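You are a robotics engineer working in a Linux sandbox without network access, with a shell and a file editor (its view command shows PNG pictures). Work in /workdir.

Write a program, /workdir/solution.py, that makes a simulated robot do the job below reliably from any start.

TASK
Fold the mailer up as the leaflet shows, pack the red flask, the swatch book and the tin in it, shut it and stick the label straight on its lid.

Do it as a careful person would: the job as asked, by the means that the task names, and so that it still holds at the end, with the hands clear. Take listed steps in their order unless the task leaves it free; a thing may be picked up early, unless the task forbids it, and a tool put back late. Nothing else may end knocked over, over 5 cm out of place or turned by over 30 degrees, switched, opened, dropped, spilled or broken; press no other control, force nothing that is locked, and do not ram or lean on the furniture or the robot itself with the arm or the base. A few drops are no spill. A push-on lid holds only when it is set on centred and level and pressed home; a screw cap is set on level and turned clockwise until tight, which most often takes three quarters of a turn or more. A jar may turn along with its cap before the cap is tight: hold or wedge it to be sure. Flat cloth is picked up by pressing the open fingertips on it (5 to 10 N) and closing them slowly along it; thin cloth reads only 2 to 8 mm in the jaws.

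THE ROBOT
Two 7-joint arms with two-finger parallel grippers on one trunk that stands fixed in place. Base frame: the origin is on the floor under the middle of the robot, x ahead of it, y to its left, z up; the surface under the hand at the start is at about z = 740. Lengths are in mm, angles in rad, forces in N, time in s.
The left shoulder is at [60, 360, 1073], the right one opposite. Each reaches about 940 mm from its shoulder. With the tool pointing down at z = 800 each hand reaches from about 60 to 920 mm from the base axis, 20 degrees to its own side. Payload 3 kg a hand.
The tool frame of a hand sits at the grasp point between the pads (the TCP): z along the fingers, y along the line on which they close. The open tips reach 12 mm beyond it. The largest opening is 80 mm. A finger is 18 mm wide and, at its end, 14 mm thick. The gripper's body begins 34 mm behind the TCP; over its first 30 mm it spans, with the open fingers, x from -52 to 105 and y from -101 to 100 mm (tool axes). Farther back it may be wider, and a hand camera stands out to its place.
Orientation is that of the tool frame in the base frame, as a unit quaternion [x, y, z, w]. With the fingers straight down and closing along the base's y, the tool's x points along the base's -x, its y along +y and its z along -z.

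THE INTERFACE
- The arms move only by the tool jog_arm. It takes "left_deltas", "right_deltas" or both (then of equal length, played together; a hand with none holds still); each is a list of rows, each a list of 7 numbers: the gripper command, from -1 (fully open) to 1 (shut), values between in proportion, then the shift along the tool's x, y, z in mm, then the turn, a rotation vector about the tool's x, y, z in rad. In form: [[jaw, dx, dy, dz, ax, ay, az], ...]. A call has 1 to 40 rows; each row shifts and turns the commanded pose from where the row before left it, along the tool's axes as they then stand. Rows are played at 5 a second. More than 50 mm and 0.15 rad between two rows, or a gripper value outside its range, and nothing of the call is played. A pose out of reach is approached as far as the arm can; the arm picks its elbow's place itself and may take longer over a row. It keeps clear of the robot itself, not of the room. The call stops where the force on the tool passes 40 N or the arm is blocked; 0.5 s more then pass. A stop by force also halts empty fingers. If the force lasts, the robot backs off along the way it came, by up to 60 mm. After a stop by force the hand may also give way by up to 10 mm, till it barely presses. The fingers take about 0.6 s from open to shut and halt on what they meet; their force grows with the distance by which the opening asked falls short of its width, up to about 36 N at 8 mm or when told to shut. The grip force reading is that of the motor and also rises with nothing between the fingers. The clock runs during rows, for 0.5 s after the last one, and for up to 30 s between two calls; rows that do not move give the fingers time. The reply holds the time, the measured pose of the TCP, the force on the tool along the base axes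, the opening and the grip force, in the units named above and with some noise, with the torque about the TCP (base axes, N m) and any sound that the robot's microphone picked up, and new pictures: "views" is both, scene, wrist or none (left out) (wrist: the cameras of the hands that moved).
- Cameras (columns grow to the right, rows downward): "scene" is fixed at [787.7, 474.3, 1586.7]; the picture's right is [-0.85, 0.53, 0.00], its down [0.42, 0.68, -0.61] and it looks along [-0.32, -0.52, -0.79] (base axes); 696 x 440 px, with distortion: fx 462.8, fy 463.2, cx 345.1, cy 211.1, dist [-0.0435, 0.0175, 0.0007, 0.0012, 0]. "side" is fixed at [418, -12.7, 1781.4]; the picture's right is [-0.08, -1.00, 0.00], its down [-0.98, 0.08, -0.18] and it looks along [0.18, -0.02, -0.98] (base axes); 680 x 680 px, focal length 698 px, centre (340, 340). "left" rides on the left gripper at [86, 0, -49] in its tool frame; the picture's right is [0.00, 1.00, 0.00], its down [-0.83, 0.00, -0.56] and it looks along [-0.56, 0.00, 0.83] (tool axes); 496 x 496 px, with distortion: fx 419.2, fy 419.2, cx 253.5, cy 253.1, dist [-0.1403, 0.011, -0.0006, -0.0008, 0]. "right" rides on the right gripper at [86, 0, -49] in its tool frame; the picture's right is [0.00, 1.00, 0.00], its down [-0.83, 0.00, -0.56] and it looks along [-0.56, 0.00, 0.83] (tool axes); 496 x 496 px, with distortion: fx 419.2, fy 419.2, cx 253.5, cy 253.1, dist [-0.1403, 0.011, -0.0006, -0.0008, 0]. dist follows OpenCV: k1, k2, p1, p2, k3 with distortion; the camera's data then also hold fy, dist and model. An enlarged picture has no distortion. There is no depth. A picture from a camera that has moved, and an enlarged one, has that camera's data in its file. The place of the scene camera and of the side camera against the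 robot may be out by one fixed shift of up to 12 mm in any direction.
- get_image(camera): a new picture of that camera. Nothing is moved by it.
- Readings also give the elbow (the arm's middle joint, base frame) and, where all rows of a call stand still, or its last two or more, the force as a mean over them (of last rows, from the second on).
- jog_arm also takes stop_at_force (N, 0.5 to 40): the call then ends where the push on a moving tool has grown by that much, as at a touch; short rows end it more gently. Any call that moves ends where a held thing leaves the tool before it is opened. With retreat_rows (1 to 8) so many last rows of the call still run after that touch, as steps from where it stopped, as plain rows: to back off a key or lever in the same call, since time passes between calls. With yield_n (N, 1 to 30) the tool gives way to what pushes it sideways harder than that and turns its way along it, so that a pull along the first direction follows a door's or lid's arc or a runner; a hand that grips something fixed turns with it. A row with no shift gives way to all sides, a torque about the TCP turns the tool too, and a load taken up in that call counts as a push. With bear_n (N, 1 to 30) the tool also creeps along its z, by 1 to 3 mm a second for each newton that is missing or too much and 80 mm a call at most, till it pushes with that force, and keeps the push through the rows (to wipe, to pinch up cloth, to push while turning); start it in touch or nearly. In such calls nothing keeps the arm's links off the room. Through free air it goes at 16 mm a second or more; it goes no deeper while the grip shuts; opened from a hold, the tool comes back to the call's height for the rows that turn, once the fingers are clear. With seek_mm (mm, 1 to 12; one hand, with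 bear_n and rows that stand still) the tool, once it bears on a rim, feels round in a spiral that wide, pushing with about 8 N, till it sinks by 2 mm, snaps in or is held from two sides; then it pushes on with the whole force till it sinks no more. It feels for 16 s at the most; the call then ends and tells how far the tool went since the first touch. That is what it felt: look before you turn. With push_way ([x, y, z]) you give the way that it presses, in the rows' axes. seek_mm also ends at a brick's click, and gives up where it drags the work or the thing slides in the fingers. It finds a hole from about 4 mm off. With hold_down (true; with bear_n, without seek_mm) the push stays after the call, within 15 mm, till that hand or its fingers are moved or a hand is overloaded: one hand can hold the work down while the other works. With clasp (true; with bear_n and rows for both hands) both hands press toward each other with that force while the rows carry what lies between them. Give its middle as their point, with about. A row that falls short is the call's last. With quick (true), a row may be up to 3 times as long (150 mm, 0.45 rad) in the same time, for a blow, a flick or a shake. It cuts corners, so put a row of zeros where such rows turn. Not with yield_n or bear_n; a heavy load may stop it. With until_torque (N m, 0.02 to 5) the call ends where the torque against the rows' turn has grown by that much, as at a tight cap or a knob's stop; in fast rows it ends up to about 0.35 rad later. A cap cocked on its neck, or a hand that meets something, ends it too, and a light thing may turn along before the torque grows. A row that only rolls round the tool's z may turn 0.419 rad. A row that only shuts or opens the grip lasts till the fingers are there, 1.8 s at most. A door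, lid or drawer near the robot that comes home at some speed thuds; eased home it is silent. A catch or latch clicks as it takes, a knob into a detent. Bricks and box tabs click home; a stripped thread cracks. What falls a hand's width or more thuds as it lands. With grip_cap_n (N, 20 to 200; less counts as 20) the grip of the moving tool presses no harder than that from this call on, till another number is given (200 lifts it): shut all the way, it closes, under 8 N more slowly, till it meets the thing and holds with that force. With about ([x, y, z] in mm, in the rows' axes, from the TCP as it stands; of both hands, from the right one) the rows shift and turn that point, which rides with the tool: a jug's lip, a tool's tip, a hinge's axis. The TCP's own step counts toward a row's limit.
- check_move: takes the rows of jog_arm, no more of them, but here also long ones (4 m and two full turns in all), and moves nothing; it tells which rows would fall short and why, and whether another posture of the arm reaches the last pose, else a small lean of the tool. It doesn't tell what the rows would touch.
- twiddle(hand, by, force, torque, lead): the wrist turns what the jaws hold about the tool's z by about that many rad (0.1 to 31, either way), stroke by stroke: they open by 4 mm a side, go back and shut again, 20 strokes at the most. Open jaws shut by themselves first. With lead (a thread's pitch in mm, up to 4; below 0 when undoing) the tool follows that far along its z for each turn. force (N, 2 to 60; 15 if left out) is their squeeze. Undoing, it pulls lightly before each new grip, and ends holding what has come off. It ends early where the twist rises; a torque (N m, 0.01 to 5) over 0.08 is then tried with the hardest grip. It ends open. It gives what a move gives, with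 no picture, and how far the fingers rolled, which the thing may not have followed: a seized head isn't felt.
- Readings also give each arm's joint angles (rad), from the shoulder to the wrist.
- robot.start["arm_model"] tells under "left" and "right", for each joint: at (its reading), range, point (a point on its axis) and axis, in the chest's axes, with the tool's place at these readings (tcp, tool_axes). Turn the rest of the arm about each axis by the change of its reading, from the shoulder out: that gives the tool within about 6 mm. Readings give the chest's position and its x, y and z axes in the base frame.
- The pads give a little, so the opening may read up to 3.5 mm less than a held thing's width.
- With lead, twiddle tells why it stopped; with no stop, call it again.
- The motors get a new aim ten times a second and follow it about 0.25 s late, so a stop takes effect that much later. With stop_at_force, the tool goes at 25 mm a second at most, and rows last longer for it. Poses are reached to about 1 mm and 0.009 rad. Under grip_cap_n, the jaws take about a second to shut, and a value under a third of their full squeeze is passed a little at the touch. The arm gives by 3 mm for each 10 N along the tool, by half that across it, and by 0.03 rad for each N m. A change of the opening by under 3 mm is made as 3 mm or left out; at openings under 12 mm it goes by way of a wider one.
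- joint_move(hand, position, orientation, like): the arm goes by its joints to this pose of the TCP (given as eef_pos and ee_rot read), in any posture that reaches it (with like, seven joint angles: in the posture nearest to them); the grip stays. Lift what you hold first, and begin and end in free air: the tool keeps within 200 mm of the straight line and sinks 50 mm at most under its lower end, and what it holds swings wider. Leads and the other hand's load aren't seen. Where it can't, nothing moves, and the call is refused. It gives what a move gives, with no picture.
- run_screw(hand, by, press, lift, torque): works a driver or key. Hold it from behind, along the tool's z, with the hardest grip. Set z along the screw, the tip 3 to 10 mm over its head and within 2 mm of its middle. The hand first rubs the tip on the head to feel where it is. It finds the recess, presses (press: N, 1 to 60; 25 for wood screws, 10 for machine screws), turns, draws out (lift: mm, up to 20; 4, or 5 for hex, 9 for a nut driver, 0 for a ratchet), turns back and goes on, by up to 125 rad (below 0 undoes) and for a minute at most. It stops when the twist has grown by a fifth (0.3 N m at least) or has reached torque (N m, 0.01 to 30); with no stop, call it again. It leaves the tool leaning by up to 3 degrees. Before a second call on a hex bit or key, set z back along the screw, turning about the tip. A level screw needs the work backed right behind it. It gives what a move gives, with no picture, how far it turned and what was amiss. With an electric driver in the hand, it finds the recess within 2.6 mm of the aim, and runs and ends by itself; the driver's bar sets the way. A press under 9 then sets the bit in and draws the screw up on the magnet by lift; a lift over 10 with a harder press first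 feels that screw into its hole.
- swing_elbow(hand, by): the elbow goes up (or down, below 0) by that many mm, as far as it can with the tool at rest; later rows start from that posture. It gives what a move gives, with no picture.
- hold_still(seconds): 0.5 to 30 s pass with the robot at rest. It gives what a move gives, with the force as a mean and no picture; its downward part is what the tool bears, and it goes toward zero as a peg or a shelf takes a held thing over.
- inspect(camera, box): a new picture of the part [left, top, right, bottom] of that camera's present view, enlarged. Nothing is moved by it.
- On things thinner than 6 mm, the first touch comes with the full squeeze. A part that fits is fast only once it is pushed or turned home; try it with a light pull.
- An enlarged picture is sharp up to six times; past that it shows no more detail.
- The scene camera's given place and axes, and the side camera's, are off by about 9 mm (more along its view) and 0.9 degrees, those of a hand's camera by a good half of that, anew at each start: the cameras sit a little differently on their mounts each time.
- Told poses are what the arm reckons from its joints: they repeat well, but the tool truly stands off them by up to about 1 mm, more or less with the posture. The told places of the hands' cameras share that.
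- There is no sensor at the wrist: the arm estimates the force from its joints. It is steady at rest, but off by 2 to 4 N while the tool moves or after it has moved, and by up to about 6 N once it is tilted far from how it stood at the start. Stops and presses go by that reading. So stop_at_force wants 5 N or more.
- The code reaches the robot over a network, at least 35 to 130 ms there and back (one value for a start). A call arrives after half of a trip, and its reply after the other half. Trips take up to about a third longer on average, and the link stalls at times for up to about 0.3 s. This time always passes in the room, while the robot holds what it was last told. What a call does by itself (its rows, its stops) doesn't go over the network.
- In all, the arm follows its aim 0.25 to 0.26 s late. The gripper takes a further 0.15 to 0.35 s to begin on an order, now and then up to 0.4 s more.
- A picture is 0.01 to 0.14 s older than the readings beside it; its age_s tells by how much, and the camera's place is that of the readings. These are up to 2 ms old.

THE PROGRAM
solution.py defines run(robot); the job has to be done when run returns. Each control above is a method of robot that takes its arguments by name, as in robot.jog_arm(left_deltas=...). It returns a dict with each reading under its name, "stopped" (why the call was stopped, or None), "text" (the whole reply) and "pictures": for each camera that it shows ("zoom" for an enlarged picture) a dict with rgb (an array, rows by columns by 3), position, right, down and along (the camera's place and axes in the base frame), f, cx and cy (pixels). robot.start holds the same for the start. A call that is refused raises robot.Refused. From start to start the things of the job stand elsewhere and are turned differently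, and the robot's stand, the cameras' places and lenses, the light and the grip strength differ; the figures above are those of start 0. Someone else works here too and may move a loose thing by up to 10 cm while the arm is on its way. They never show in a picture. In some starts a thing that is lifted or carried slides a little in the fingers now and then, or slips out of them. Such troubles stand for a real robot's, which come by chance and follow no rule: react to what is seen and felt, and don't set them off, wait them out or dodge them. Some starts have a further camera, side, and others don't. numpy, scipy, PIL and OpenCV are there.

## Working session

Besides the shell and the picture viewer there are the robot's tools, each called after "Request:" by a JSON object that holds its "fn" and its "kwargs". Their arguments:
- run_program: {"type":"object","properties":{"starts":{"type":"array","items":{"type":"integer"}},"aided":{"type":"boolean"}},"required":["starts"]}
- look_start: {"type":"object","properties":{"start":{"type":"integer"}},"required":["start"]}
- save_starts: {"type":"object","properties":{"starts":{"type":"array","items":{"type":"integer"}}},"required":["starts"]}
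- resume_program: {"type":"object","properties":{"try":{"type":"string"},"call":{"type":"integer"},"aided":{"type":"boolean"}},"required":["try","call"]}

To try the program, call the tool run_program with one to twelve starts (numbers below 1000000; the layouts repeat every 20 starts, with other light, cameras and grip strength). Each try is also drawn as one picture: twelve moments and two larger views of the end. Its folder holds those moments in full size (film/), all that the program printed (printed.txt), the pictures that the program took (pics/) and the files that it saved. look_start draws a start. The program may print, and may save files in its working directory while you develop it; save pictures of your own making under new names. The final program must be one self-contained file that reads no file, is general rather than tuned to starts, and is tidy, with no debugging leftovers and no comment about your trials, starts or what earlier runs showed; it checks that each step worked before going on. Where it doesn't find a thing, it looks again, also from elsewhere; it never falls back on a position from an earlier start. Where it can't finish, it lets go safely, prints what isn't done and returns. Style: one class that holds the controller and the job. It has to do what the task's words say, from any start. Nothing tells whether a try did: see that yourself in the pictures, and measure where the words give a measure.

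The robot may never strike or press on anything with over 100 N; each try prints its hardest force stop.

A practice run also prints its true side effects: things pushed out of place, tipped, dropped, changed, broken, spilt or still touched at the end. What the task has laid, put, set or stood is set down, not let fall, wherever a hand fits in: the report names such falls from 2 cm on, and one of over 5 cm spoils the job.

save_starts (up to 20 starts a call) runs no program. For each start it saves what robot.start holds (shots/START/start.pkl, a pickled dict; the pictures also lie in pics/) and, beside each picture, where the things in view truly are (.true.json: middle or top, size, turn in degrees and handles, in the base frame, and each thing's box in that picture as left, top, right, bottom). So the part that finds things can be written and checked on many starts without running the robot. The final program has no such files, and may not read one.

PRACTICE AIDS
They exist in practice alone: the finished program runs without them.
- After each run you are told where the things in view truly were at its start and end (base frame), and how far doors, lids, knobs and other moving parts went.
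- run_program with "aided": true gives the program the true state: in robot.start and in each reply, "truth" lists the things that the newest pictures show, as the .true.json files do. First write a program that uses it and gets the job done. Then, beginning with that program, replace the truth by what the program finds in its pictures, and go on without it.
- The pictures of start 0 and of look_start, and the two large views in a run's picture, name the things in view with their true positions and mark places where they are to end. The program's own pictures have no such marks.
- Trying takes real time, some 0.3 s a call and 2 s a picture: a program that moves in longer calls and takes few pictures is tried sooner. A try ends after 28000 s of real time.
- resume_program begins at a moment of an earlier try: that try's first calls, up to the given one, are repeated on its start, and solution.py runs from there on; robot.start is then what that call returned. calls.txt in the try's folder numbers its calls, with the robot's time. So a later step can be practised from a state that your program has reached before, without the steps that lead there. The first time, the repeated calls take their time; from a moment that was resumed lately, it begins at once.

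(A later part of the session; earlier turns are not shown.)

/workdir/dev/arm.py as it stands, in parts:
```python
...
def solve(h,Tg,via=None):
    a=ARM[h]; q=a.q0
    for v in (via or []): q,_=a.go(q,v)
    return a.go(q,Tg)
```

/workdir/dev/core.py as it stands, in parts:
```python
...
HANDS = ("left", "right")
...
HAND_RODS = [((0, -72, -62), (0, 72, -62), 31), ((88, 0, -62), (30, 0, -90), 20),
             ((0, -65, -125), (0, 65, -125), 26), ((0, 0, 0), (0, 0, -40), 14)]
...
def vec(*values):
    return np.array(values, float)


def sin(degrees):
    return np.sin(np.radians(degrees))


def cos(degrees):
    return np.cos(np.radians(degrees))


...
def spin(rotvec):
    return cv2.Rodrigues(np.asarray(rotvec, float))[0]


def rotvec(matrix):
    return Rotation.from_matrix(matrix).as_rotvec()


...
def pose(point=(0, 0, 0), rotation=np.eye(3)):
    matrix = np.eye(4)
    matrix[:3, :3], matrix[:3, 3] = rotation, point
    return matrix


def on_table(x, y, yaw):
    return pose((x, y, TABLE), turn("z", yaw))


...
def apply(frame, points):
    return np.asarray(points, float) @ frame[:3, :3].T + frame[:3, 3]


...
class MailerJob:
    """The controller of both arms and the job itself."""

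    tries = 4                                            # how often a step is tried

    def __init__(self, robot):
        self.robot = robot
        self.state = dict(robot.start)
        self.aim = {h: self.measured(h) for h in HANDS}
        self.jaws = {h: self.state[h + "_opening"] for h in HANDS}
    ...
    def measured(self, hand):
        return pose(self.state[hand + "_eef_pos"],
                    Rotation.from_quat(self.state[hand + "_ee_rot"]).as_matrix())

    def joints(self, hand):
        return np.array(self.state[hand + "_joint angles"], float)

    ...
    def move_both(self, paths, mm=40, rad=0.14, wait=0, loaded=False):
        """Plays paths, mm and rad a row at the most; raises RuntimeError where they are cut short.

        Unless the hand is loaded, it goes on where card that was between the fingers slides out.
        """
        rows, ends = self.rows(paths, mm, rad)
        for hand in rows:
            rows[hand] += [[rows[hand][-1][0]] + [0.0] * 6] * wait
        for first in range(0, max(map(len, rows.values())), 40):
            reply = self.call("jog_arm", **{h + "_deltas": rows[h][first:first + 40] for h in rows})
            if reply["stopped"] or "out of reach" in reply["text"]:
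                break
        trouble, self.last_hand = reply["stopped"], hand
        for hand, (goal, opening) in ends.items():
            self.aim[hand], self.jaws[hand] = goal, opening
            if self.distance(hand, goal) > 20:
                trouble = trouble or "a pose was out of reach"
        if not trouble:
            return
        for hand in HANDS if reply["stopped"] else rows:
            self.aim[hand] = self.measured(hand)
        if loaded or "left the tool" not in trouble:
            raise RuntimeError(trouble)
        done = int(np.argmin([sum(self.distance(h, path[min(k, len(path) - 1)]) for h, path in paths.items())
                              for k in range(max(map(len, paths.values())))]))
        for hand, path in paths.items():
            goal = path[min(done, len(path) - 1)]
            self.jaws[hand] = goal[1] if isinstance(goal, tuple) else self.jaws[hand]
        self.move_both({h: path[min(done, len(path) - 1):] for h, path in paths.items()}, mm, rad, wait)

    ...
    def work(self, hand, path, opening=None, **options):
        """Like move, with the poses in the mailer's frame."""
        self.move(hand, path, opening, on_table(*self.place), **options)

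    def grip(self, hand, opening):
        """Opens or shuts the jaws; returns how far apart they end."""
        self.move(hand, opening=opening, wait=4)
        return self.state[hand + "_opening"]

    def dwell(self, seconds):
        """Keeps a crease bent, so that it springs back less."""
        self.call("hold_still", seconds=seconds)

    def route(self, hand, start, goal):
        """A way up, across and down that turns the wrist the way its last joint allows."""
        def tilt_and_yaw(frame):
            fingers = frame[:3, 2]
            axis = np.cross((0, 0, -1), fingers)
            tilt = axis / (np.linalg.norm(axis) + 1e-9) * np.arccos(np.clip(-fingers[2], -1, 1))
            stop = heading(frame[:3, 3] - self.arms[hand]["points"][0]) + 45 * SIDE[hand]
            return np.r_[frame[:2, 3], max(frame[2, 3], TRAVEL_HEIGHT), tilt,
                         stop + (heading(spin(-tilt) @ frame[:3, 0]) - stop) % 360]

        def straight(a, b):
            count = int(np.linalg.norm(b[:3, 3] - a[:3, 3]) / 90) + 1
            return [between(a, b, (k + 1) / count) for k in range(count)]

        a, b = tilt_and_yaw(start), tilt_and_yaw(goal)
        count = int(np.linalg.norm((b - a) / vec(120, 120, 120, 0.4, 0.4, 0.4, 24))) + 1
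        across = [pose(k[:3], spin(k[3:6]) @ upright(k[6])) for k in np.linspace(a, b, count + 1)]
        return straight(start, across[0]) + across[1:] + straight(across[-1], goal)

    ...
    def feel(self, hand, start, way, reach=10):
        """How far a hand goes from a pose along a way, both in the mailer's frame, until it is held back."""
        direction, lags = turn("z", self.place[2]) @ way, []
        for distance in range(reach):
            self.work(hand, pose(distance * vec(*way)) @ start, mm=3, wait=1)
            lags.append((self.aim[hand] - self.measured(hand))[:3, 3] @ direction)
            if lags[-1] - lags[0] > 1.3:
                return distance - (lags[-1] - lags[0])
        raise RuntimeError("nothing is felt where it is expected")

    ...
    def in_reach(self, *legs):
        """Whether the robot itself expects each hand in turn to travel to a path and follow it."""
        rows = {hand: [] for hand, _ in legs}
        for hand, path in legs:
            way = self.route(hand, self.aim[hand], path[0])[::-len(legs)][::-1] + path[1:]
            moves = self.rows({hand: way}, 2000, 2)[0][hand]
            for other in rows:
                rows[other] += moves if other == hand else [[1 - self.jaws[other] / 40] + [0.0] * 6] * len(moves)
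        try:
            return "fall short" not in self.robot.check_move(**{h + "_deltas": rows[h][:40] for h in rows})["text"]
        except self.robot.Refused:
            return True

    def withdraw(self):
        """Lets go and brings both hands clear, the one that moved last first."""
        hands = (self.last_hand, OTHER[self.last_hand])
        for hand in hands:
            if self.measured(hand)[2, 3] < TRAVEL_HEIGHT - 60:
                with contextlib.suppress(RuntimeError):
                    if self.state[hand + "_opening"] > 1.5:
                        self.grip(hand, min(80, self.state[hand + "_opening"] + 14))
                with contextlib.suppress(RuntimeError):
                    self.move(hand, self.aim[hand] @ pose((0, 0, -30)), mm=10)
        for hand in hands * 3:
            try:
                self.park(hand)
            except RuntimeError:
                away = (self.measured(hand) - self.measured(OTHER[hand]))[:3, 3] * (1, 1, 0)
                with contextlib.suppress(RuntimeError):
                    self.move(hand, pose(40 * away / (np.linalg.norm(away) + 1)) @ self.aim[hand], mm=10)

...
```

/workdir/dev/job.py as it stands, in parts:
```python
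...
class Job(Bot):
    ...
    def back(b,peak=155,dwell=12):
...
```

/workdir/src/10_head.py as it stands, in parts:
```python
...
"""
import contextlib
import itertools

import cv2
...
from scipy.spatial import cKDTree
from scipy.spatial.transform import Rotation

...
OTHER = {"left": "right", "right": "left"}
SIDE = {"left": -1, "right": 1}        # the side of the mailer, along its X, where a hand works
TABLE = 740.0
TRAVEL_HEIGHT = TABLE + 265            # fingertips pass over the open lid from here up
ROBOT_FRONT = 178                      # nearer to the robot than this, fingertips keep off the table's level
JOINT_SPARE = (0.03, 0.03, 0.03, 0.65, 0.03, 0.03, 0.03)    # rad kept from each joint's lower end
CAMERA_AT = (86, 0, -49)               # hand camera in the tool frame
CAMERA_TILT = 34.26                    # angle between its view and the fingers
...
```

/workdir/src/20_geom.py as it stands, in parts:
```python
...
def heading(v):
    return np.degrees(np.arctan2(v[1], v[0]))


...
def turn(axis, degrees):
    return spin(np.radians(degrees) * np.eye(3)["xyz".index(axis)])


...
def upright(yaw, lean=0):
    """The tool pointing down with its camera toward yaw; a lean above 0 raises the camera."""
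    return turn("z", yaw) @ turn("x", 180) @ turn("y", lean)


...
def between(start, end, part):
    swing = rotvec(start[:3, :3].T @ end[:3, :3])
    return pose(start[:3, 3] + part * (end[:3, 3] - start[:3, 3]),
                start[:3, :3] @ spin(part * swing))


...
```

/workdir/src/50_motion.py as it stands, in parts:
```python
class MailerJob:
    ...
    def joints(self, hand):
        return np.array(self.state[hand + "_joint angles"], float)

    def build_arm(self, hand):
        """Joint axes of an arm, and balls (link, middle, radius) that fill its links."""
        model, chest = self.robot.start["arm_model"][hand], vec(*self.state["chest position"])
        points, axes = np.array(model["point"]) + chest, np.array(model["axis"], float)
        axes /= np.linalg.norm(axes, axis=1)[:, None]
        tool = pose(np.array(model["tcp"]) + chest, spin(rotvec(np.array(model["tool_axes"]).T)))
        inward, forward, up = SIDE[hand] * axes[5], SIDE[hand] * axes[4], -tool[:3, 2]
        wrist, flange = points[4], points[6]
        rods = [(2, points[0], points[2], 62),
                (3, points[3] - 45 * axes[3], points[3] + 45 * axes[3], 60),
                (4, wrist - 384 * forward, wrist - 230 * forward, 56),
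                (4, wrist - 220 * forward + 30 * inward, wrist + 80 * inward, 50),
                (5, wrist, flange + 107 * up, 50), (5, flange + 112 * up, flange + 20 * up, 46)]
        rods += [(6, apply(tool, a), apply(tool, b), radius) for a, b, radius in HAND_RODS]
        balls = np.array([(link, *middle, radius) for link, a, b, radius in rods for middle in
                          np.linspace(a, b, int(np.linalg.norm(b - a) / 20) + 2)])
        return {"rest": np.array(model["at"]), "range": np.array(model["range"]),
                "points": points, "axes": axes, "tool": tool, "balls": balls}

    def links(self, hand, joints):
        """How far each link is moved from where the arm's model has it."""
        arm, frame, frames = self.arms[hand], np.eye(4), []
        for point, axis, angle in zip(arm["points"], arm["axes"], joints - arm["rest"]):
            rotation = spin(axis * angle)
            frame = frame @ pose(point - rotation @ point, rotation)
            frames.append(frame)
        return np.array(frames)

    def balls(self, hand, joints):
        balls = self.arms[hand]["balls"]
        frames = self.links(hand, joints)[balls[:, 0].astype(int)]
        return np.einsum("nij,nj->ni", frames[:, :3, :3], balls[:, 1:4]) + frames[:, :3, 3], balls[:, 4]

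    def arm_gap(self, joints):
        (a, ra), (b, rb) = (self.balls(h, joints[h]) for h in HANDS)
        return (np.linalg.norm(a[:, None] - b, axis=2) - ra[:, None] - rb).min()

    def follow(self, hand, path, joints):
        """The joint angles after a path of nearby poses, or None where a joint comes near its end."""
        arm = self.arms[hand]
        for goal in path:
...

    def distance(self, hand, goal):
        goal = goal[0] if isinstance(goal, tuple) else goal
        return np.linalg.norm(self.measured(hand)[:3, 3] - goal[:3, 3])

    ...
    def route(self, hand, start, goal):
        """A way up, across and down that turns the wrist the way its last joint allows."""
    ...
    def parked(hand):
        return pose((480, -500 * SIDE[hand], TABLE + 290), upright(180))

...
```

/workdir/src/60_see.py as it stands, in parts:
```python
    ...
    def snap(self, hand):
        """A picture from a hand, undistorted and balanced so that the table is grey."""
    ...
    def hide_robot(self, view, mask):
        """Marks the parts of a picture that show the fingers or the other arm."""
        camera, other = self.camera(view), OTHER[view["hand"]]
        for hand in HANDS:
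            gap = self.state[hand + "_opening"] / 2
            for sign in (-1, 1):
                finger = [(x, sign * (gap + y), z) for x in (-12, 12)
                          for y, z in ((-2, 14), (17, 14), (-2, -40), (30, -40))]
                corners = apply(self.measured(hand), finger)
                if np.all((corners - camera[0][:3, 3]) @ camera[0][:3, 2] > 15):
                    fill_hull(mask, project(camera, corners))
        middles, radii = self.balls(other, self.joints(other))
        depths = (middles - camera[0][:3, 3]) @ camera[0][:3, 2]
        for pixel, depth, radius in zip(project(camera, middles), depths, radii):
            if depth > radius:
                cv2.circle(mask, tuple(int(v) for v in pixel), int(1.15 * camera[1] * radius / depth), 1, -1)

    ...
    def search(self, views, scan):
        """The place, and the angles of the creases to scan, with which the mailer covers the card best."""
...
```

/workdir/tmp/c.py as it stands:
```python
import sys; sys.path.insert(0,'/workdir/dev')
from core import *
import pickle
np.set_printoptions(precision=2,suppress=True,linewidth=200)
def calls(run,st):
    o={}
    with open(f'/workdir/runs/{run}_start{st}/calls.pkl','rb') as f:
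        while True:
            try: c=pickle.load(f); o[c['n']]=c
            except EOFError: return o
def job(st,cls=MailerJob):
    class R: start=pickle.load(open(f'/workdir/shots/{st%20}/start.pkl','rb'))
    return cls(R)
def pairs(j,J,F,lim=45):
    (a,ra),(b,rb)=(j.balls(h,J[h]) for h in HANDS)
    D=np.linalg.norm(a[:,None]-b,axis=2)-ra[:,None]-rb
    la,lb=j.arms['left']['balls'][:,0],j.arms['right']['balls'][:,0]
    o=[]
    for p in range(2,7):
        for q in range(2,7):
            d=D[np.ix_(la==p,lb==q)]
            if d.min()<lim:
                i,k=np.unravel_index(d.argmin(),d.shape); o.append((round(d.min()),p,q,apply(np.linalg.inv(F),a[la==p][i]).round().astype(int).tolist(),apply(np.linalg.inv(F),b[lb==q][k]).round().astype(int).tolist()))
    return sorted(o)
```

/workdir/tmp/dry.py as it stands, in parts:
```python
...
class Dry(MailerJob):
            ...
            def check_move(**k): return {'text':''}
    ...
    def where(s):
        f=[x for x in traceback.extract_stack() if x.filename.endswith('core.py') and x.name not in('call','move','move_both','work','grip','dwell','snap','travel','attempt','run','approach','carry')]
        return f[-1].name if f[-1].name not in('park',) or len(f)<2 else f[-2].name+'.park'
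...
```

```bash
cd /workdir/tmp; cat > f1.py <<'E'
from c import *
for st in (18,5,0,13,1,7):
    C=calls('087',st); seq=[]
    for n in sorted(C):
        c=C[n]
        if c['fn']=='feel':
            h=[h for h in HANDS if h+'_deltas' in c['args']][0]; F=on_table(*c['place'])
            seq.append((np.linalg.inv(F)@c['tools'][h])[:3,3])
        elif seq:
            S=np.array(seq); k=2 if abs(S[-1,2]-S[0,2])>abs(S[-1,1]-S[0,1]) else 1
            print(st,n,'zy'[2-k],S[0,k].round(1),np.abs(np.diff(S[:,k])).round(1),S[-1,k].round(1),'z',S[-1,2].round(1)); seq=[]
E
python f1.py
```

```text
18 36 z 17.7 [0.9 1.3 0.7 0.6 0.3 0.2] 13.7 z 13.7
18 42 y -167.8 [0.6 1.  0.3 0.3] -165.5 z 14.9
18 84 z 16.0 [1.1 0.9 1.  0.6 0.1 0. ] 12.3 z 12.3
18 88 y 285.7 [0.8 0.1] 285.0 z 13.1
18 127 z 16.4 [0.8 0.9 1.  0.7 0.8 0. ] 12.2 z 12.2
18 134 y 285.8 [1.3 0.3 1.6 0.1 0.1] 282.4 z 13.7
5 38 z 24.5 [0.9 1.6 1.1 0.8 0.2 0.3 0.2] 19.4 z 19.4
5 47 y -167.3 [0.7 0.6 1.2 1.  1.1 0.2 0.9] -161.6 z 20.1
5 127 z 15.3 [0.7 1.5 0.7 0.1 0. ] 12.3 z 12.3
5 134 y 286.0 [0.7 1.6 0.  0.4 0.2] 283.1 z 13.9
0 36 z 20.1 [0.8 1.5 0.5 1.6 0.4 0.2] 15.5 z 15.5
0 45 y -169.1 [0.9 0.9 1.2 0.8 0.6 0.4 0.3] -164.0 z 16.3
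0 86 z 15.7 [1.1 1.1 0.9 0.  0. ] 12.6 z 12.6
0 94 y 286.9 [1.  1.3 1.4 0.1 0.1 0. ] 283.0 z 13.7
1 36 z 19.8 [1.5 0.9 0.9 0.8 0.2 0.3] 15.2 z 15.2
1 43 y -167.6 [1.1 1.2 0.1 0.6 0.4] -164.6 z 15.8
1 113 z 15.7 [0.7 1.3 0.8 0.1 0. ] 12.8 z 12.8
1 120 y 286.6 [1.2 1.  0.8 0.6 0.1] 282.9 z 13.8
7 37 z 20.5 [0.8 1.3 0.8 1.3 0.9 0.2 0.1] 15.1 z 15.1
7 45 y -169.5 [0.8 1.  0.9 0.7 0.4 0.6] -165.2 z 15.9
7 130 z 15.3 [1.3 0.4 1.1 0.1 0. ] 12.4 z 12.4
7 139 y 288.0 [1.4 1.  0.1 1.7 0.9 0.1 0.1] 282.9 z 14.1
```

```bash
cd /workdir; cp -r src tmp/src_087; python - <<'E'
import re
p='src/10_head.py'; s=open(p).read()
s=s.replace("import contextlib\nimport itertools","import contextlib\nimport heapq\nimport itertools")
s=s.replace("from scipy.spatial.transform","from scipy.spatial.distance import cdist\nfrom scipy.spatial.transform")
s=s.replace("JOINT_SPARE = (0.03, 0.03, 0.03, 0.65, 0.03, 0.03, 0.03)    # rad kept from each joint's lower end\n","STRETCHED = 0.5                        # rad at which the elbow joint counts as straight\n")
s=s.rstrip('\n')+'''

# Joint angles of a parked arm, with its elbow from far out to far in.
ELBOWS = np.array([(1.14, -1.09, -1.23, 2.38, -1.00, 1.44, 0.43), (0.90, -0.65, -1.13, 2.43, -0.65, 1.12, 0.18),
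                   (0.50, -0.38, -0.79, 2.46, -0.32, 0.97, -0.07), (0.00, -0.28, -0.31, 2.47, -0.11, 0.94, -0.24),
                   (-0.51, -0.27, 0.19, 2.47, 0.06, 0.93, -0.37), (-1.02, -0.34, 0.68, 2.47, 0.26, 0.96, -0.52),
                   (-1.45, -0.56, 1.07, 2.44, 0.56, 1.06, -0.75)])
'''
open(p,'w').write(s)
p='src/50_motion.py'; s=open(p).read()
a=s.index('    def build_arm'); b=s.index('    def distance(')
s=s[:a]+'''    def build_arm(self, hand):
        """Joint axes of an arm, and balls (link, middle, radius) that fill its links."""
        model, chest = self.robot.start["arm_model"][hand], vec(*self.state["chest position"])
        points, axes = np.array(model["point"]) + chest, np.array(model["axis"], float)
        axes /= np.linalg.norm(axes, axis=1)[:, None]
        twists = np.zeros((7, 4, 4))
        twists[:, :3, :3], twists[:, :3, 3] = np.cross(np.eye(3), axes[:, None]), np.cross(points, axes)
        tool = pose(np.array(model["tcp"]) + chest, spin(rotvec(np.array(model["tool_axes"]).T)))
        inward, forward, up = SIDE[hand] * axes[5], SIDE[hand] * axes[4], -tool[:3, 2]
        wrist, flange = points[4], points[6]
        rods = [(2, points[0], points[2], 62),
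                (3, points[3] - 45 * axes[3], points[3] + 45 * axes[3], 60),
                (4, wrist - 384 * forward, wrist - 230 * forward, 56),
                (4, wrist - 220 * forward + 30 * inward, wrist + 80 * inward, 50),
                (5, wrist, flange + 107 * up, 50), (5, flange + 112 * up, flange + 20 * up, 46)]
        rods += [(6, apply(tool, a), apply(tool, b), radius) for a, b, radius in HAND_RODS]
        balls = np.array([(link, *middle, radius) for link, a, b, radius in rods for middle in
                          np.linspace(a, b, int(np.linalg.norm(b - a) / 25) + 2)])
        ranges = np.array(model["range"], float)
        ranges[3, 0] = STRETCHED
        return {"rest": np.array(model["at"]), "ranges": ranges, "shoulder": points[0], "twists": twists,
                "tool": tool, "links": balls[:, 0].astype(int), "middles": balls[:, 1:4], "radii": balls[:, 4]}

    def links(self, hand, postures):
        """For each posture: how far each link is moved from where the arm's model has it."""
        arm = self.arms[hand]
        angles, twists = (postures - arm["rest"]).T[..., None, None], arm["twists"][:, None]
        steps = np.eye(4) + np.sin(angles) * twists + (1 - np.cos(angles)) * (twists @ twists)
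        return np.stack(list(itertools.accumulate(steps, np.matmul)), axis=1)

    def balls(self, hand, postures):
        """For each posture: the middles of the balls that fill the arm."""
        frames = self.links(hand, postures)[:, self.arms[hand]["links"], :3]
        return np.einsum("knij,nj->kni", frames[..., :3], self.arms[hand]["middles"]) + frames[..., 3]

    def follow(self, hand, goal, postures):
        """The postures after the least move that takes the tool to a nearby pose, and which get there."""
        arm = self.arms[hand]
        for _ in range(15):
            frames = self.links(hand, postures)
            tools = frames[:, -1] @ arm["tool"]
            errors = np.hstack([(goal[:3, 3] - tools[:, :3, 3]) / 300,
                                rotvec(goal[:3, :3] @ tools[:, :3, :3].swapaxes(1, 2))])
            there = np.abs(errors).max(axis=1) < 0.01
            if there.all():
                break
            rates = frames @ arm["twists"] @ np.linalg.inv(frames)
            slopes = np.dstack([(rates @ tools[:, None, :, 3:])[..., :3, 0] / 300, rates[..., (2, 0, 1), (1, 2, 0)]])
            steps = (slopes @ np.linalg.solve(slopes.swapaxes(1, 2) @ slopes + 1e-4 * np.eye(6), errors[..., None]))
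            postures = postures + steps[..., 0] * 0.2 / np.abs(steps).max(axis=1).clip(0.2)
        return postures, there

    def leeway(self, hand, postures):
        """For each posture: how far the joints are from their ends and the wrist from the table; 1 is ample."""
        arm = self.arms[hand]
        spare = np.minimum(postures - arm["ranges"][:, 0], arm["ranges"][:, 1] - postures).min(axis=1)
        height = (self.balls(hand, postures)[..., 2] - arm["radii"])[:, arm["links"] < 6].min(axis=1) - TABLE
        return np.minimum((spare - 0.03) / 0.32, (height - 8) / 30)

    def arm_gap(self, postures):
        """For each pair of postures: how far the arms are apart; the hands may come nearer to each other."""
        left, right = (self.balls(h, postures[h]) for h in HANDS)
        radii = self.arms["left"]["radii"] - 18 * (self.arms["left"]["links"] > 4)
        apart = cdist(left.reshape(-1, 3), right.reshape(-1, 3)).reshape(*left.shape[:2], *right.shape[:2])
        return (apart - radii[:, None, None] - radii).min(axis=(1, 3))

    def simulate(self, legs, fresh):
        """The least strain of the legs, and the postures for the fresh hands to set off in from their parks."""
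        postures = {h: ELBOWS if h in fresh else self.joints(h)[None] for h in HANDS}
        tools = {h: self.parked(h) if h in fresh else self.aim[h] for h in HANDS}
        leeway, gap = {h: np.ones(len(postures[h])) for h in HANDS}, np.inf
        for hand, path in legs:
            for goal in self.route(hand, tools[hand], path[0]) + path[1:]:
                postures[hand], there = self.follow(hand, goal, postures[hand])
                leeway[hand] = np.minimum(leeway[hand], there * self.leeway(hand, postures[hand]))
                tools[hand], gap = goal, np.minimum(gap, self.arm_gap(postures))
                if leeway[hand].max() <= 0:
                    return np.inf, {}
        strains = sum(np.where(share > 0, 200 * (1 - share).clip(0) ** 2, np.inf) for share in (
            *(leeway[h] - 0.01 * np.abs(np.arange(len(leeway[h])) - len(leeway[h]) // 2) for h in HANDS),
            (gap - 25) / 50))
        return strains

    # ------------------------------------------------------------------ moving
'''+s[b:]
open('tmp/unused.py','w').write(s)
E
grep -n "arms\[\|\.balls(\|\.follow(\|arm_gap\|rehearse\|move_both\|\.rows(" src/*.py dev/dbg.py | grep -v "^src/50" | cut -c1-150
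```

```text
src/60_see.py:43:        middles, radii = self.balls(other, self.joints(other))
src/60_see.py:154:            if self.rehearse((hand, [goal])) > 25 and self.in_reach((hand, [goal])):
src/70_plan.py:63:            if self.rehearse(*legs) > 28 and self.in_reach(*legs):
src/75_items.py:15:            dead = heading(tool[:3, 3] - self.arms["left"]["points"][0]) + 45 * SIDE["left"]
src/80_fold.py:14:            gap = self.rehearse((OTHER[lifter], hold), (lifter, lift))
src/80_fold.py:95:            if self.rehearse((hand, path)) > 20 and self.in_reach((hand, path[::2])):
src/85_close.py:109:            if self.rehearse(("right", path)) > 20 and self.in_reach(("right", path)):
dev/dbg.py:20:        f=[x for x in traceback.extract_stack() if x.filename.endswith('core.py') and x.name not in('call','move','move_both','work','gr
dev/dbg.py:22:        print(s.line(f'{f[-1].name}:{f[-1].lineno}' if f else '',HANDS),'gap',round(s.arm_gap(J)),file=s.trace,flush=True)
```

```bash
cd /workdir; sed -i 's/^import itertools$/import itertools\nimport re/' src/10_head.py; cat >> src/20_geom.py <<'E'


def apart(start, end):
    """How far two poses are apart, in mm and in rad."""
    return np.linalg.norm(end[:3, 3] - start[:3, 3]), np.linalg.norm(rotvec(start[:3, :3].T @ end[:3, :3]))


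def only_pose(step):
    """The pose of a step, which is a pose or a pair of a pose and an opening."""
    return step[0] if isinstance(step, tuple) else step
E
cat > src/50_motion.py <<'E'


class MailerJob:
    """The controller of both arms and the job itself."""

    tries = 4                                            # how often a step is tried

    def __init__(self, robot):
        self.robot = robot
        self.state = dict(robot.start)
        self.aim = {h: self.measured(h) for h in HANDS}
        self.jaws = {h: self.state[h + "_opening"] for h in HANDS}
        self.arms = {h: self.build_arm(h) for h in HANDS}
        self.mount = {h: np.zeros(6) for h in HANDS}     # how each camera sits off its told place
        self.place = np.zeros(3)                         # x, y and yaw of the mailer
        self.angles = dict.fromkeys(CREASES, 0.0)
        self.tint = {}                                   # the table's colour in each camera
        self.things = {}                                 # x, y and yaw of what lies on the table
        self.last_hand, self.clicked, self.troubled = "left", False, False
        self.edge, self.room = None, None                # the table's front edge and its free room

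    # ------------------------------------------------------------------ a model of the arms

    def measured(self, hand):
        return pose(self.state[hand + "_eef_pos"],
                    Rotation.from_quat(self.state[hand + "_ee_rot"]).as_matrix())

    def posture(self, hand):
        """The arm's joint angles, as a list of one posture."""
        return np.array([self.state[hand + "_joint angles"]], float)

    def build_arm(self, hand):
        """The joints of an arm, and balls that fill its links."""
        model, chest = self.robot.start["arm_model"][hand], vec(*self.state["chest position"])
        points, axes = np.array(model["point"]) + chest, np.array(model["axis"], float)
        axes /= np.linalg.norm(axes, axis=1)[:, None]
        twists, ranges = np.zeros((7, 1, 4, 4)), np.array(model["range"], float)
        twists[:, 0, :3, :3], twists[:, 0, :3, 3] = np.cross(np.eye(3), axes[:, None]), np.cross(points, axes)
        ranges[3, 0] = STRETCHED
        tool = pose(np.array(model["tcp"]) + chest, spin(rotvec(np.array(model["tool_axes"]).T)))
        inward, forward, up = SIDE[hand] * axes[5], SIDE[hand] * axes[4], -tool[:3, 2]
        wrist, flange = points[4], points[6]
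        rods = [(2, points[0], points[2], 62),
                (3, points[3] - 45 * axes[3], points[3] + 45 * axes[3], 60),
                (4, wrist - 384 * forward, wrist - 230 * forward, 56),
                (4, wrist - 220 * forward + 30 * inward, wrist + 80 * inward, 50),
                (5, wrist, flange + 107 * up, 50), (5, flange + 112 * up, flange + 20 * up, 46)]
        rods += [(6, apply(tool, a), apply(tool, b), radius) for a, b, radius in HAND_RODS]
        balls = np.array([(link, *middle, radius) for link, a, b, radius in rods for middle in
                          np.linspace(a, b, int(np.linalg.norm(b - a) / 25) + 2)])
        return {"rest": np.array(model["at"]), "ranges": ranges, "points": points, "axes": axes, "twists": twists,
                "tool": tool, "links": balls[:, 0].astype(int), "middles": balls[:, 1:4], "radii": balls[:, 4]}

    def links(self, hand, postures):
        """For each posture: how far each link is moved from where the arm's model has it."""
        angles, twists = (postures - self.arms[hand]["rest"]).T[..., None, None], self.arms[hand]["twists"]
        steps = np.eye(4) + np.sin(angles) * twists + (1 - np.cos(angles)) * (twists @ twists)
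        return np.stack(list(itertools.accumulate(steps, np.matmul)), axis=1)

    def balls(self, hand, postures):
        """For each posture: the middles of the balls that fill the arm."""
        frames = self.links(hand, postures)[:, self.arms[hand]["links"], :3]
        return np.einsum("knij,nj->kni", frames[..., :3], self.arms[hand]["middles"]) + frames[..., 3]

    def follow(self, hand, goal, postures):
        """The postures after the least move that takes the tool to a nearby pose, and which get there."""
        arm = self.arms[hand]
        for _ in range(12):
            frames = self.links(hand, postures)
            tools = frames[:, -1] @ arm["tool"]
            errors = np.hstack([(goal[:3, 3] - tools[:, :3, 3]) / 300,
                                rotvec(goal[:3, :3] @ tools[:, :3, :3].swapaxes(1, 2))])
            there = np.abs(errors).max(axis=1) < 0.01
            if there.all():
                break
            axes, points = (np.einsum("knij,nj->kni", frames[..., :3, :3], arm[k]) for k in ("axes", "points"))
            slopes = np.dstack([np.cross(axes, tools[:, None, :3, 3] - frames[..., :3, 3] - points) / 300, axes])
            steps = slopes @ np.linalg.solve(slopes.swapaxes(1, 2) @ slopes + 1e-4 * np.eye(6), errors[..., None])
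            postures = postures + steps[..., 0] * 0.2 / np.abs(steps).max(axis=1).clip(0.2)
        return postures, there

    def leeway(self, hand, postures):
        """For each posture: how far the joints are from their ends and the wrist from the table; 1 is ample."""
        arm = self.arms[hand]
        spare = np.minimum(postures - arm["ranges"][:, 0], arm["ranges"][:, 1] - postures).min(axis=1)
        height = (self.balls(hand, postures)[..., 2] - arm["radii"])[:, arm["links"] < 6].min(axis=1) - TABLE
        return np.minimum((spare - 0.03) / 0.32, (height - 8) / 30)

    def arm_gap(self, postures):
        """For each pair of postures: how far the arms are apart; wrists and hands may come nearer."""
        left, right = (self.balls(h, postures[h]) for h in HANDS)
        radii = self.arms["left"]["radii"] - 18 * (self.arms["left"]["links"] > 4)
        gaps = cdist(left.reshape(-1, 3), right.reshape(-1, 3)).reshape(*left.shape[:2], *right.shape[:2])
        return (gaps - radii[:, None, None] - radii).min(axis=(1, 3))

    def simulate(self, legs, fresh):
        """The least strain of the legs where the fresh hands set off from their parks, and their postures there."""
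        postures = {h: ELBOWS if h in fresh else self.posture(h) for h in HANDS}
        tools = {h: self.parked(h) if h in fresh else self.aim[h] for h in HANDS}
        leeway, gap = {h: np.ones(len(postures[h])) for h in HANDS}, np.inf
        for hand, path in legs:
            path = [only_pose(step) for step in path]
            for goal in self.route(hand, tools[hand], path[0]) + path[1:]:
                postures[hand], there = self.follow(hand, goal, postures[hand])
                leeway[hand] = np.minimum(leeway[hand], there * self.leeway(hand, postures[hand]))
                tools[hand], gap = goal, np.minimum(gap, self.arm_gap(postures))
                if leeway[hand].max() <= 0:
                    return np.inf, {}
        strains = sum(np.where(share > 0, 200 * (1 - share).clip(0) ** 2, np.inf)
                      for share in (leeway["left"][:, None], leeway["right"], (gap - 30) / 45))
        strains += sum(np.abs(index - index.mean()) for index in np.indices(strains.shape))
        best = np.unravel_index(strains.argmin(), strains.shape)
        return strains.min() + 5 * len(fresh), {h: ELBOWS[k] for h, k in zip(HANDS, best) if h in fresh}

    def rehearse(self, *legs):
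        """The strain of legs (hand, path), which are travelled to in turn, and the postures to take up first."""
        as_it_is = self.simulate(legs, ())
        if as_it_is[0] < 12:
            return as_it_is
        return min(as_it_is, self.simulate(legs, dict(legs)), key=lambda outcome: outcome[0])

    def in_reach(self, *legs):
        """Whether the robot itself expects each hand in turn to travel to a path and follow it."""
        rows = {hand: [] for hand, _ in legs}
        for hand, path in legs:
            way = self.route(hand, self.aim[hand], only_pose(path[0]))[::-len(legs)][::-1] + path[1:]
            moves = self.rows(hand, self.cut(hand, way, 2000, 2))
            for other in rows:
                rows[other] += moves if other == hand else [[1 - self.jaws[other] / 40] + [0.0] * 6] * len(moves)
        try:
            return "fall short" not in self.robot.check_move(**{h + "_deltas": rows[h][:40] for h in rows})["text"]
        except self.robot.Refused:
            return True

    def take_up(self, postures):
        """Parks these hands and swings their elbows to these postures."""
        self.park(*postures)
        for hand, like in postures.items():
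            if np.abs(self.posture(hand) - like).max() > 0.15:
                goal = self.parked(hand)
                with contextlib.suppress(self.robot.Refused):
                    self.call("joint_move", hand=hand, position=goal[:3, 3].tolist(), like=like.tolist(),
                              orientation=Rotation.from_matrix(goal[:3, :3]).as_quat().tolist())
                self.aim[hand] = self.measured(hand)

    def prepare(self, *legs):
        """Takes up the best postures for legs in the mailer's frame."""
        self.take_up(self.rehearse(*self.on_mailer(legs))[1])

    def on_mailer(self, legs, place=None):
        frame = on_table(*(self.place if place is None else place))
        return [(hand, [frame @ only_pose(step) for step in path]) for hand, path in legs]

    def choose(self, options, failure, checked=2):
        """Of options (cost, legs, choice), takes up the postures for the best and returns its choice.

        The robot is asked too about the first legs, as many as are to be checked.
        """
        queue = sorted((cost, index, None) for index, (cost, _, _) in enumerate(options))
        while queue:
            cost, index, postures = heapq.heappop(queue)
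            _, legs, choice = options[index]
            if postures is None:
                strain, postures = self.rehearse(*legs)
                if np.isfinite(strain):
                    heapq.heappush(queue, (cost + strain, index, postures))
            else:
                self.take_up(postures)
                if self.in_reach(*legs[:checked]):
                    return choice
        raise RuntimeError(failure)

    # ------------------------------------------------------------------ moving

    def call(self, control, **arguments):
        reply = getattr(self.robot, control)(**arguments)
        self.state.update(reply)
        self.clicked |= any("heard" in line and "click" in line for line in reply.get("text", "").splitlines())
        return reply

    def cut(self, hand, path, mm, rad):
        """Cuts a path into steps (pose, opening) that are mm and rad apart at the most."""
        steps = [(self.aim[hand], self.jaws[hand])]
        for goal in path:
            start, before = steps[-1]
            goal, opening = goal if isinstance(goal, tuple) else (goal, before)
            count = int(max(np.divide(apart(start, goal), (mm, rad))) - 1e-6) + 1
            steps += [(between(start, goal, part), before + part * (opening - before))
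                      for part in np.arange(1, count + 1) / count]
        return steps[1:]

    def rows(self, hand, steps):
        rows, start = [], self.aim[hand]
        for goal, opening in steps:
            step, start = np.linalg.inv(start) @ goal, goal
            rows.append([float(v) for v in (np.clip(1 - opening / 40, -1, 1), *step[:3, 3], *rotvec(step[:3, :3]))])
        return rows

    def move(self, hand, path=None, opening=None, frame=np.eye(4), mm=40, rad=0.14, wait=0, loaded=False):
        """Moves a hand to a step or along a path of them; the jaws go to opening as it sets off.

        It goes on past a few poses that are out of reach and, unless the hand is loaded, where card
        slides out of the fingers.  Any other stop raises RuntimeError.
        """
        path = [self.aim[hand]] if path is None else path if isinstance(path, list) else [path]
        path = [(frame @ step[0], step[1]) if isinstance(step, tuple) else frame @ step for step in path]
        self.jaws[hand], self.last_hand = self.jaws[hand] if opening is None else opening, hand
        steps, other, hitches = self.cut(hand, path, mm, rad), OTHER[hand], 0
        steps += steps[-1:] * wait
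        while steps:
            reply = self.call("jog_arm", **{hand + "_deltas": self.rows(hand, steps[:40])})
            stopped, row = reply["stopped"], re.search(r"(?:stopped in|the arm can:) row (\d+)", reply["text"])
            done = min(int(row[1]) if row else 40, len(steps))
            (self.aim[hand], self.jaws[hand]), steps = steps[done - 1], steps[done - bool(stopped):]
            if not (stopped or row):
                continue
            self.aim[hand], hitches = self.measured(hand), hitches + 1
            if stopped:
                held, self.aim[other] = self.aim[other], self.measured(other)
                if loaded or "left the tool" not in stopped:
                    raise RuntimeError(stopped)
                if self.distance(other, held) > 2:
                    self.move(other, held, mm=2)
            if hitches > 4:
                raise RuntimeError("a path is out of reach")
            steps = self.cut(hand, steps, mm + 0.01, rad + 0.001)
        if self.distance(hand, path[-1]) > 20:
            self.aim[hand] = self.measured(hand)
            raise RuntimeError("a pose is out of reach")

    def distance(self, hand, step):
        return apart(self.measured(hand), only_pose(step))[0]

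    def work(self, hand, path, opening=None, **options):
        """Like move, with the poses in the mailer's frame."""
        self.move(hand, path, opening, on_table(*self.place), **options)

    def grip(self, hand, opening):
        """Opens or shuts the jaws; returns how far apart they end."""
        self.move(hand, opening=opening, wait=4)
        return self.state[hand + "_opening"]

    def dwell(self, seconds):
        """Keeps a crease bent, so that it springs back less."""
        self.call("hold_still", seconds=seconds)

    def route(self, hand, start, goal):
        """A way up, across and down that turns the wrist the way its last joint allows."""
        def tilt_and_yaw(frame):
            fingers = frame[:3, 2]
            axis = np.cross((0, 0, -1), fingers)
            tilt = axis / (np.linalg.norm(axis) + 1e-9) * np.arccos(np.clip(-fingers[2], -1, 1))
            stop = heading(frame[:3, 3] - self.arms[hand]["points"][0]) + 45 * SIDE[hand]
            return np.r_[frame[:2, 3], max(frame[2, 3], TRAVEL_HEIGHT), tilt,
                         stop + (heading(spin(-tilt) @ frame[:3, 0]) - stop) % 360]

        def straight(a, b):
            count = int(apart(a, b)[0] / 90) + 1
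            return [between(a, b, (k + 1) / count) for k in range(count)]

        a, b = tilt_and_yaw(start), tilt_and_yaw(goal)
        count = int(np.linalg.norm((b - a) / vec(120, 120, 120, 0.4, 0.4, 0.4, 24))) + 1
        across = [pose(k[:3], spin(k[3:6]) @ upright(k[6])) for k in np.linspace(a, b, count + 1)]
        return straight(start, across[0]) + across[1:] + straight(across[-1], goal)

    def travel(self, hand, goal, opening=None):
        """Goes to a pose by way of the travel height, and comes to rest there."""
        self.move(hand, self.route(hand, self.aim[hand], goal), opening, mm=48, rad=0.145)
        if np.any(np.greater(apart(self.measured(hand), goal), (2.5, 0.02))):
            self.dwell(0.5)

    def feel(self, hand, start, way, reach=12):
        """How far a hand goes from a pose along a way, both in the mailer's frame, until it is held back."""
        direction, lags = turn("z", self.place[2]) @ way, []
        for distance in range(reach):
            self.work(hand, pose(distance * vec(*way)) @ start, mm=3, wait=1)
            lags.append((self.aim[hand] - self.measured(hand))[:3, 3] @ direction)
            if lags[-1] - lags[0] > 1.9:
                return distance - (lags[-1] - lags[0])
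        raise RuntimeError("nothing is felt where it is expected")

    def park(self, *hands):
        for hand in sorted(hands, key=lambda hand: hand != self.last_hand):
            if self.distance(hand, self.parked(hand)) > 20:
                self.travel(hand, self.parked(hand))

    @staticmethod
    def parked(hand):
        return pose((480, -500 * SIDE[hand], TABLE + 290), upright(180))

    def withdraw(self):
        """Lets go and brings both hands clear, the one that moved last first."""
        hands = (self.last_hand, OTHER[self.last_hand])
        for hand in hands:
            if self.measured(hand)[2, 3] < TRAVEL_HEIGHT - 60:
                with contextlib.suppress(RuntimeError):
                    if self.state[hand + "_opening"] > 1.5:
                        self.grip(hand, min(80, self.state[hand + "_opening"] + 14))
                with contextlib.suppress(RuntimeError):
                    self.move(hand, self.aim[hand] @ pose((0, 0, -30)), mm=5)
        for hand in hands * 3:
            try:
                self.park(hand)
            except RuntimeError:
                away = (self.measured(hand) - self.measured(OTHER[hand]))[:3, 3] * (1, 1, 0)
                with contextlib.suppress(RuntimeError):
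                    self.move(hand, pose(40 * away / (np.linalg.norm(away) + 1)) @ self.aim[hand], mm=10)
E
python - <<'E'
p='/workdir/src/60_see.py'; s=open(p).read()
s=s.replace("""        middles, radii = self.balls(other, self.joints(other))
""","""        middles, radii = self.balls(other, self.posture(other))[0], self.arms[other]["radii"]
""")
s=s.replace("""            if self.rehearse((hand, [goal])) > 25 and self.in_reach((hand, [goal])):
                self.travel(hand, goal)
                yield self.snap(hand)
""","""            strain, postures = self.rehearse((hand, [goal]))
            if strain < 130:
                self.take_up(postures)
                if self.in_reach((hand, [goal])):
                    self.travel(hand, goal)
                    yield self.snap(hand)
""")
open(p,'w').write(s)
E
```

```text
(no output)
```

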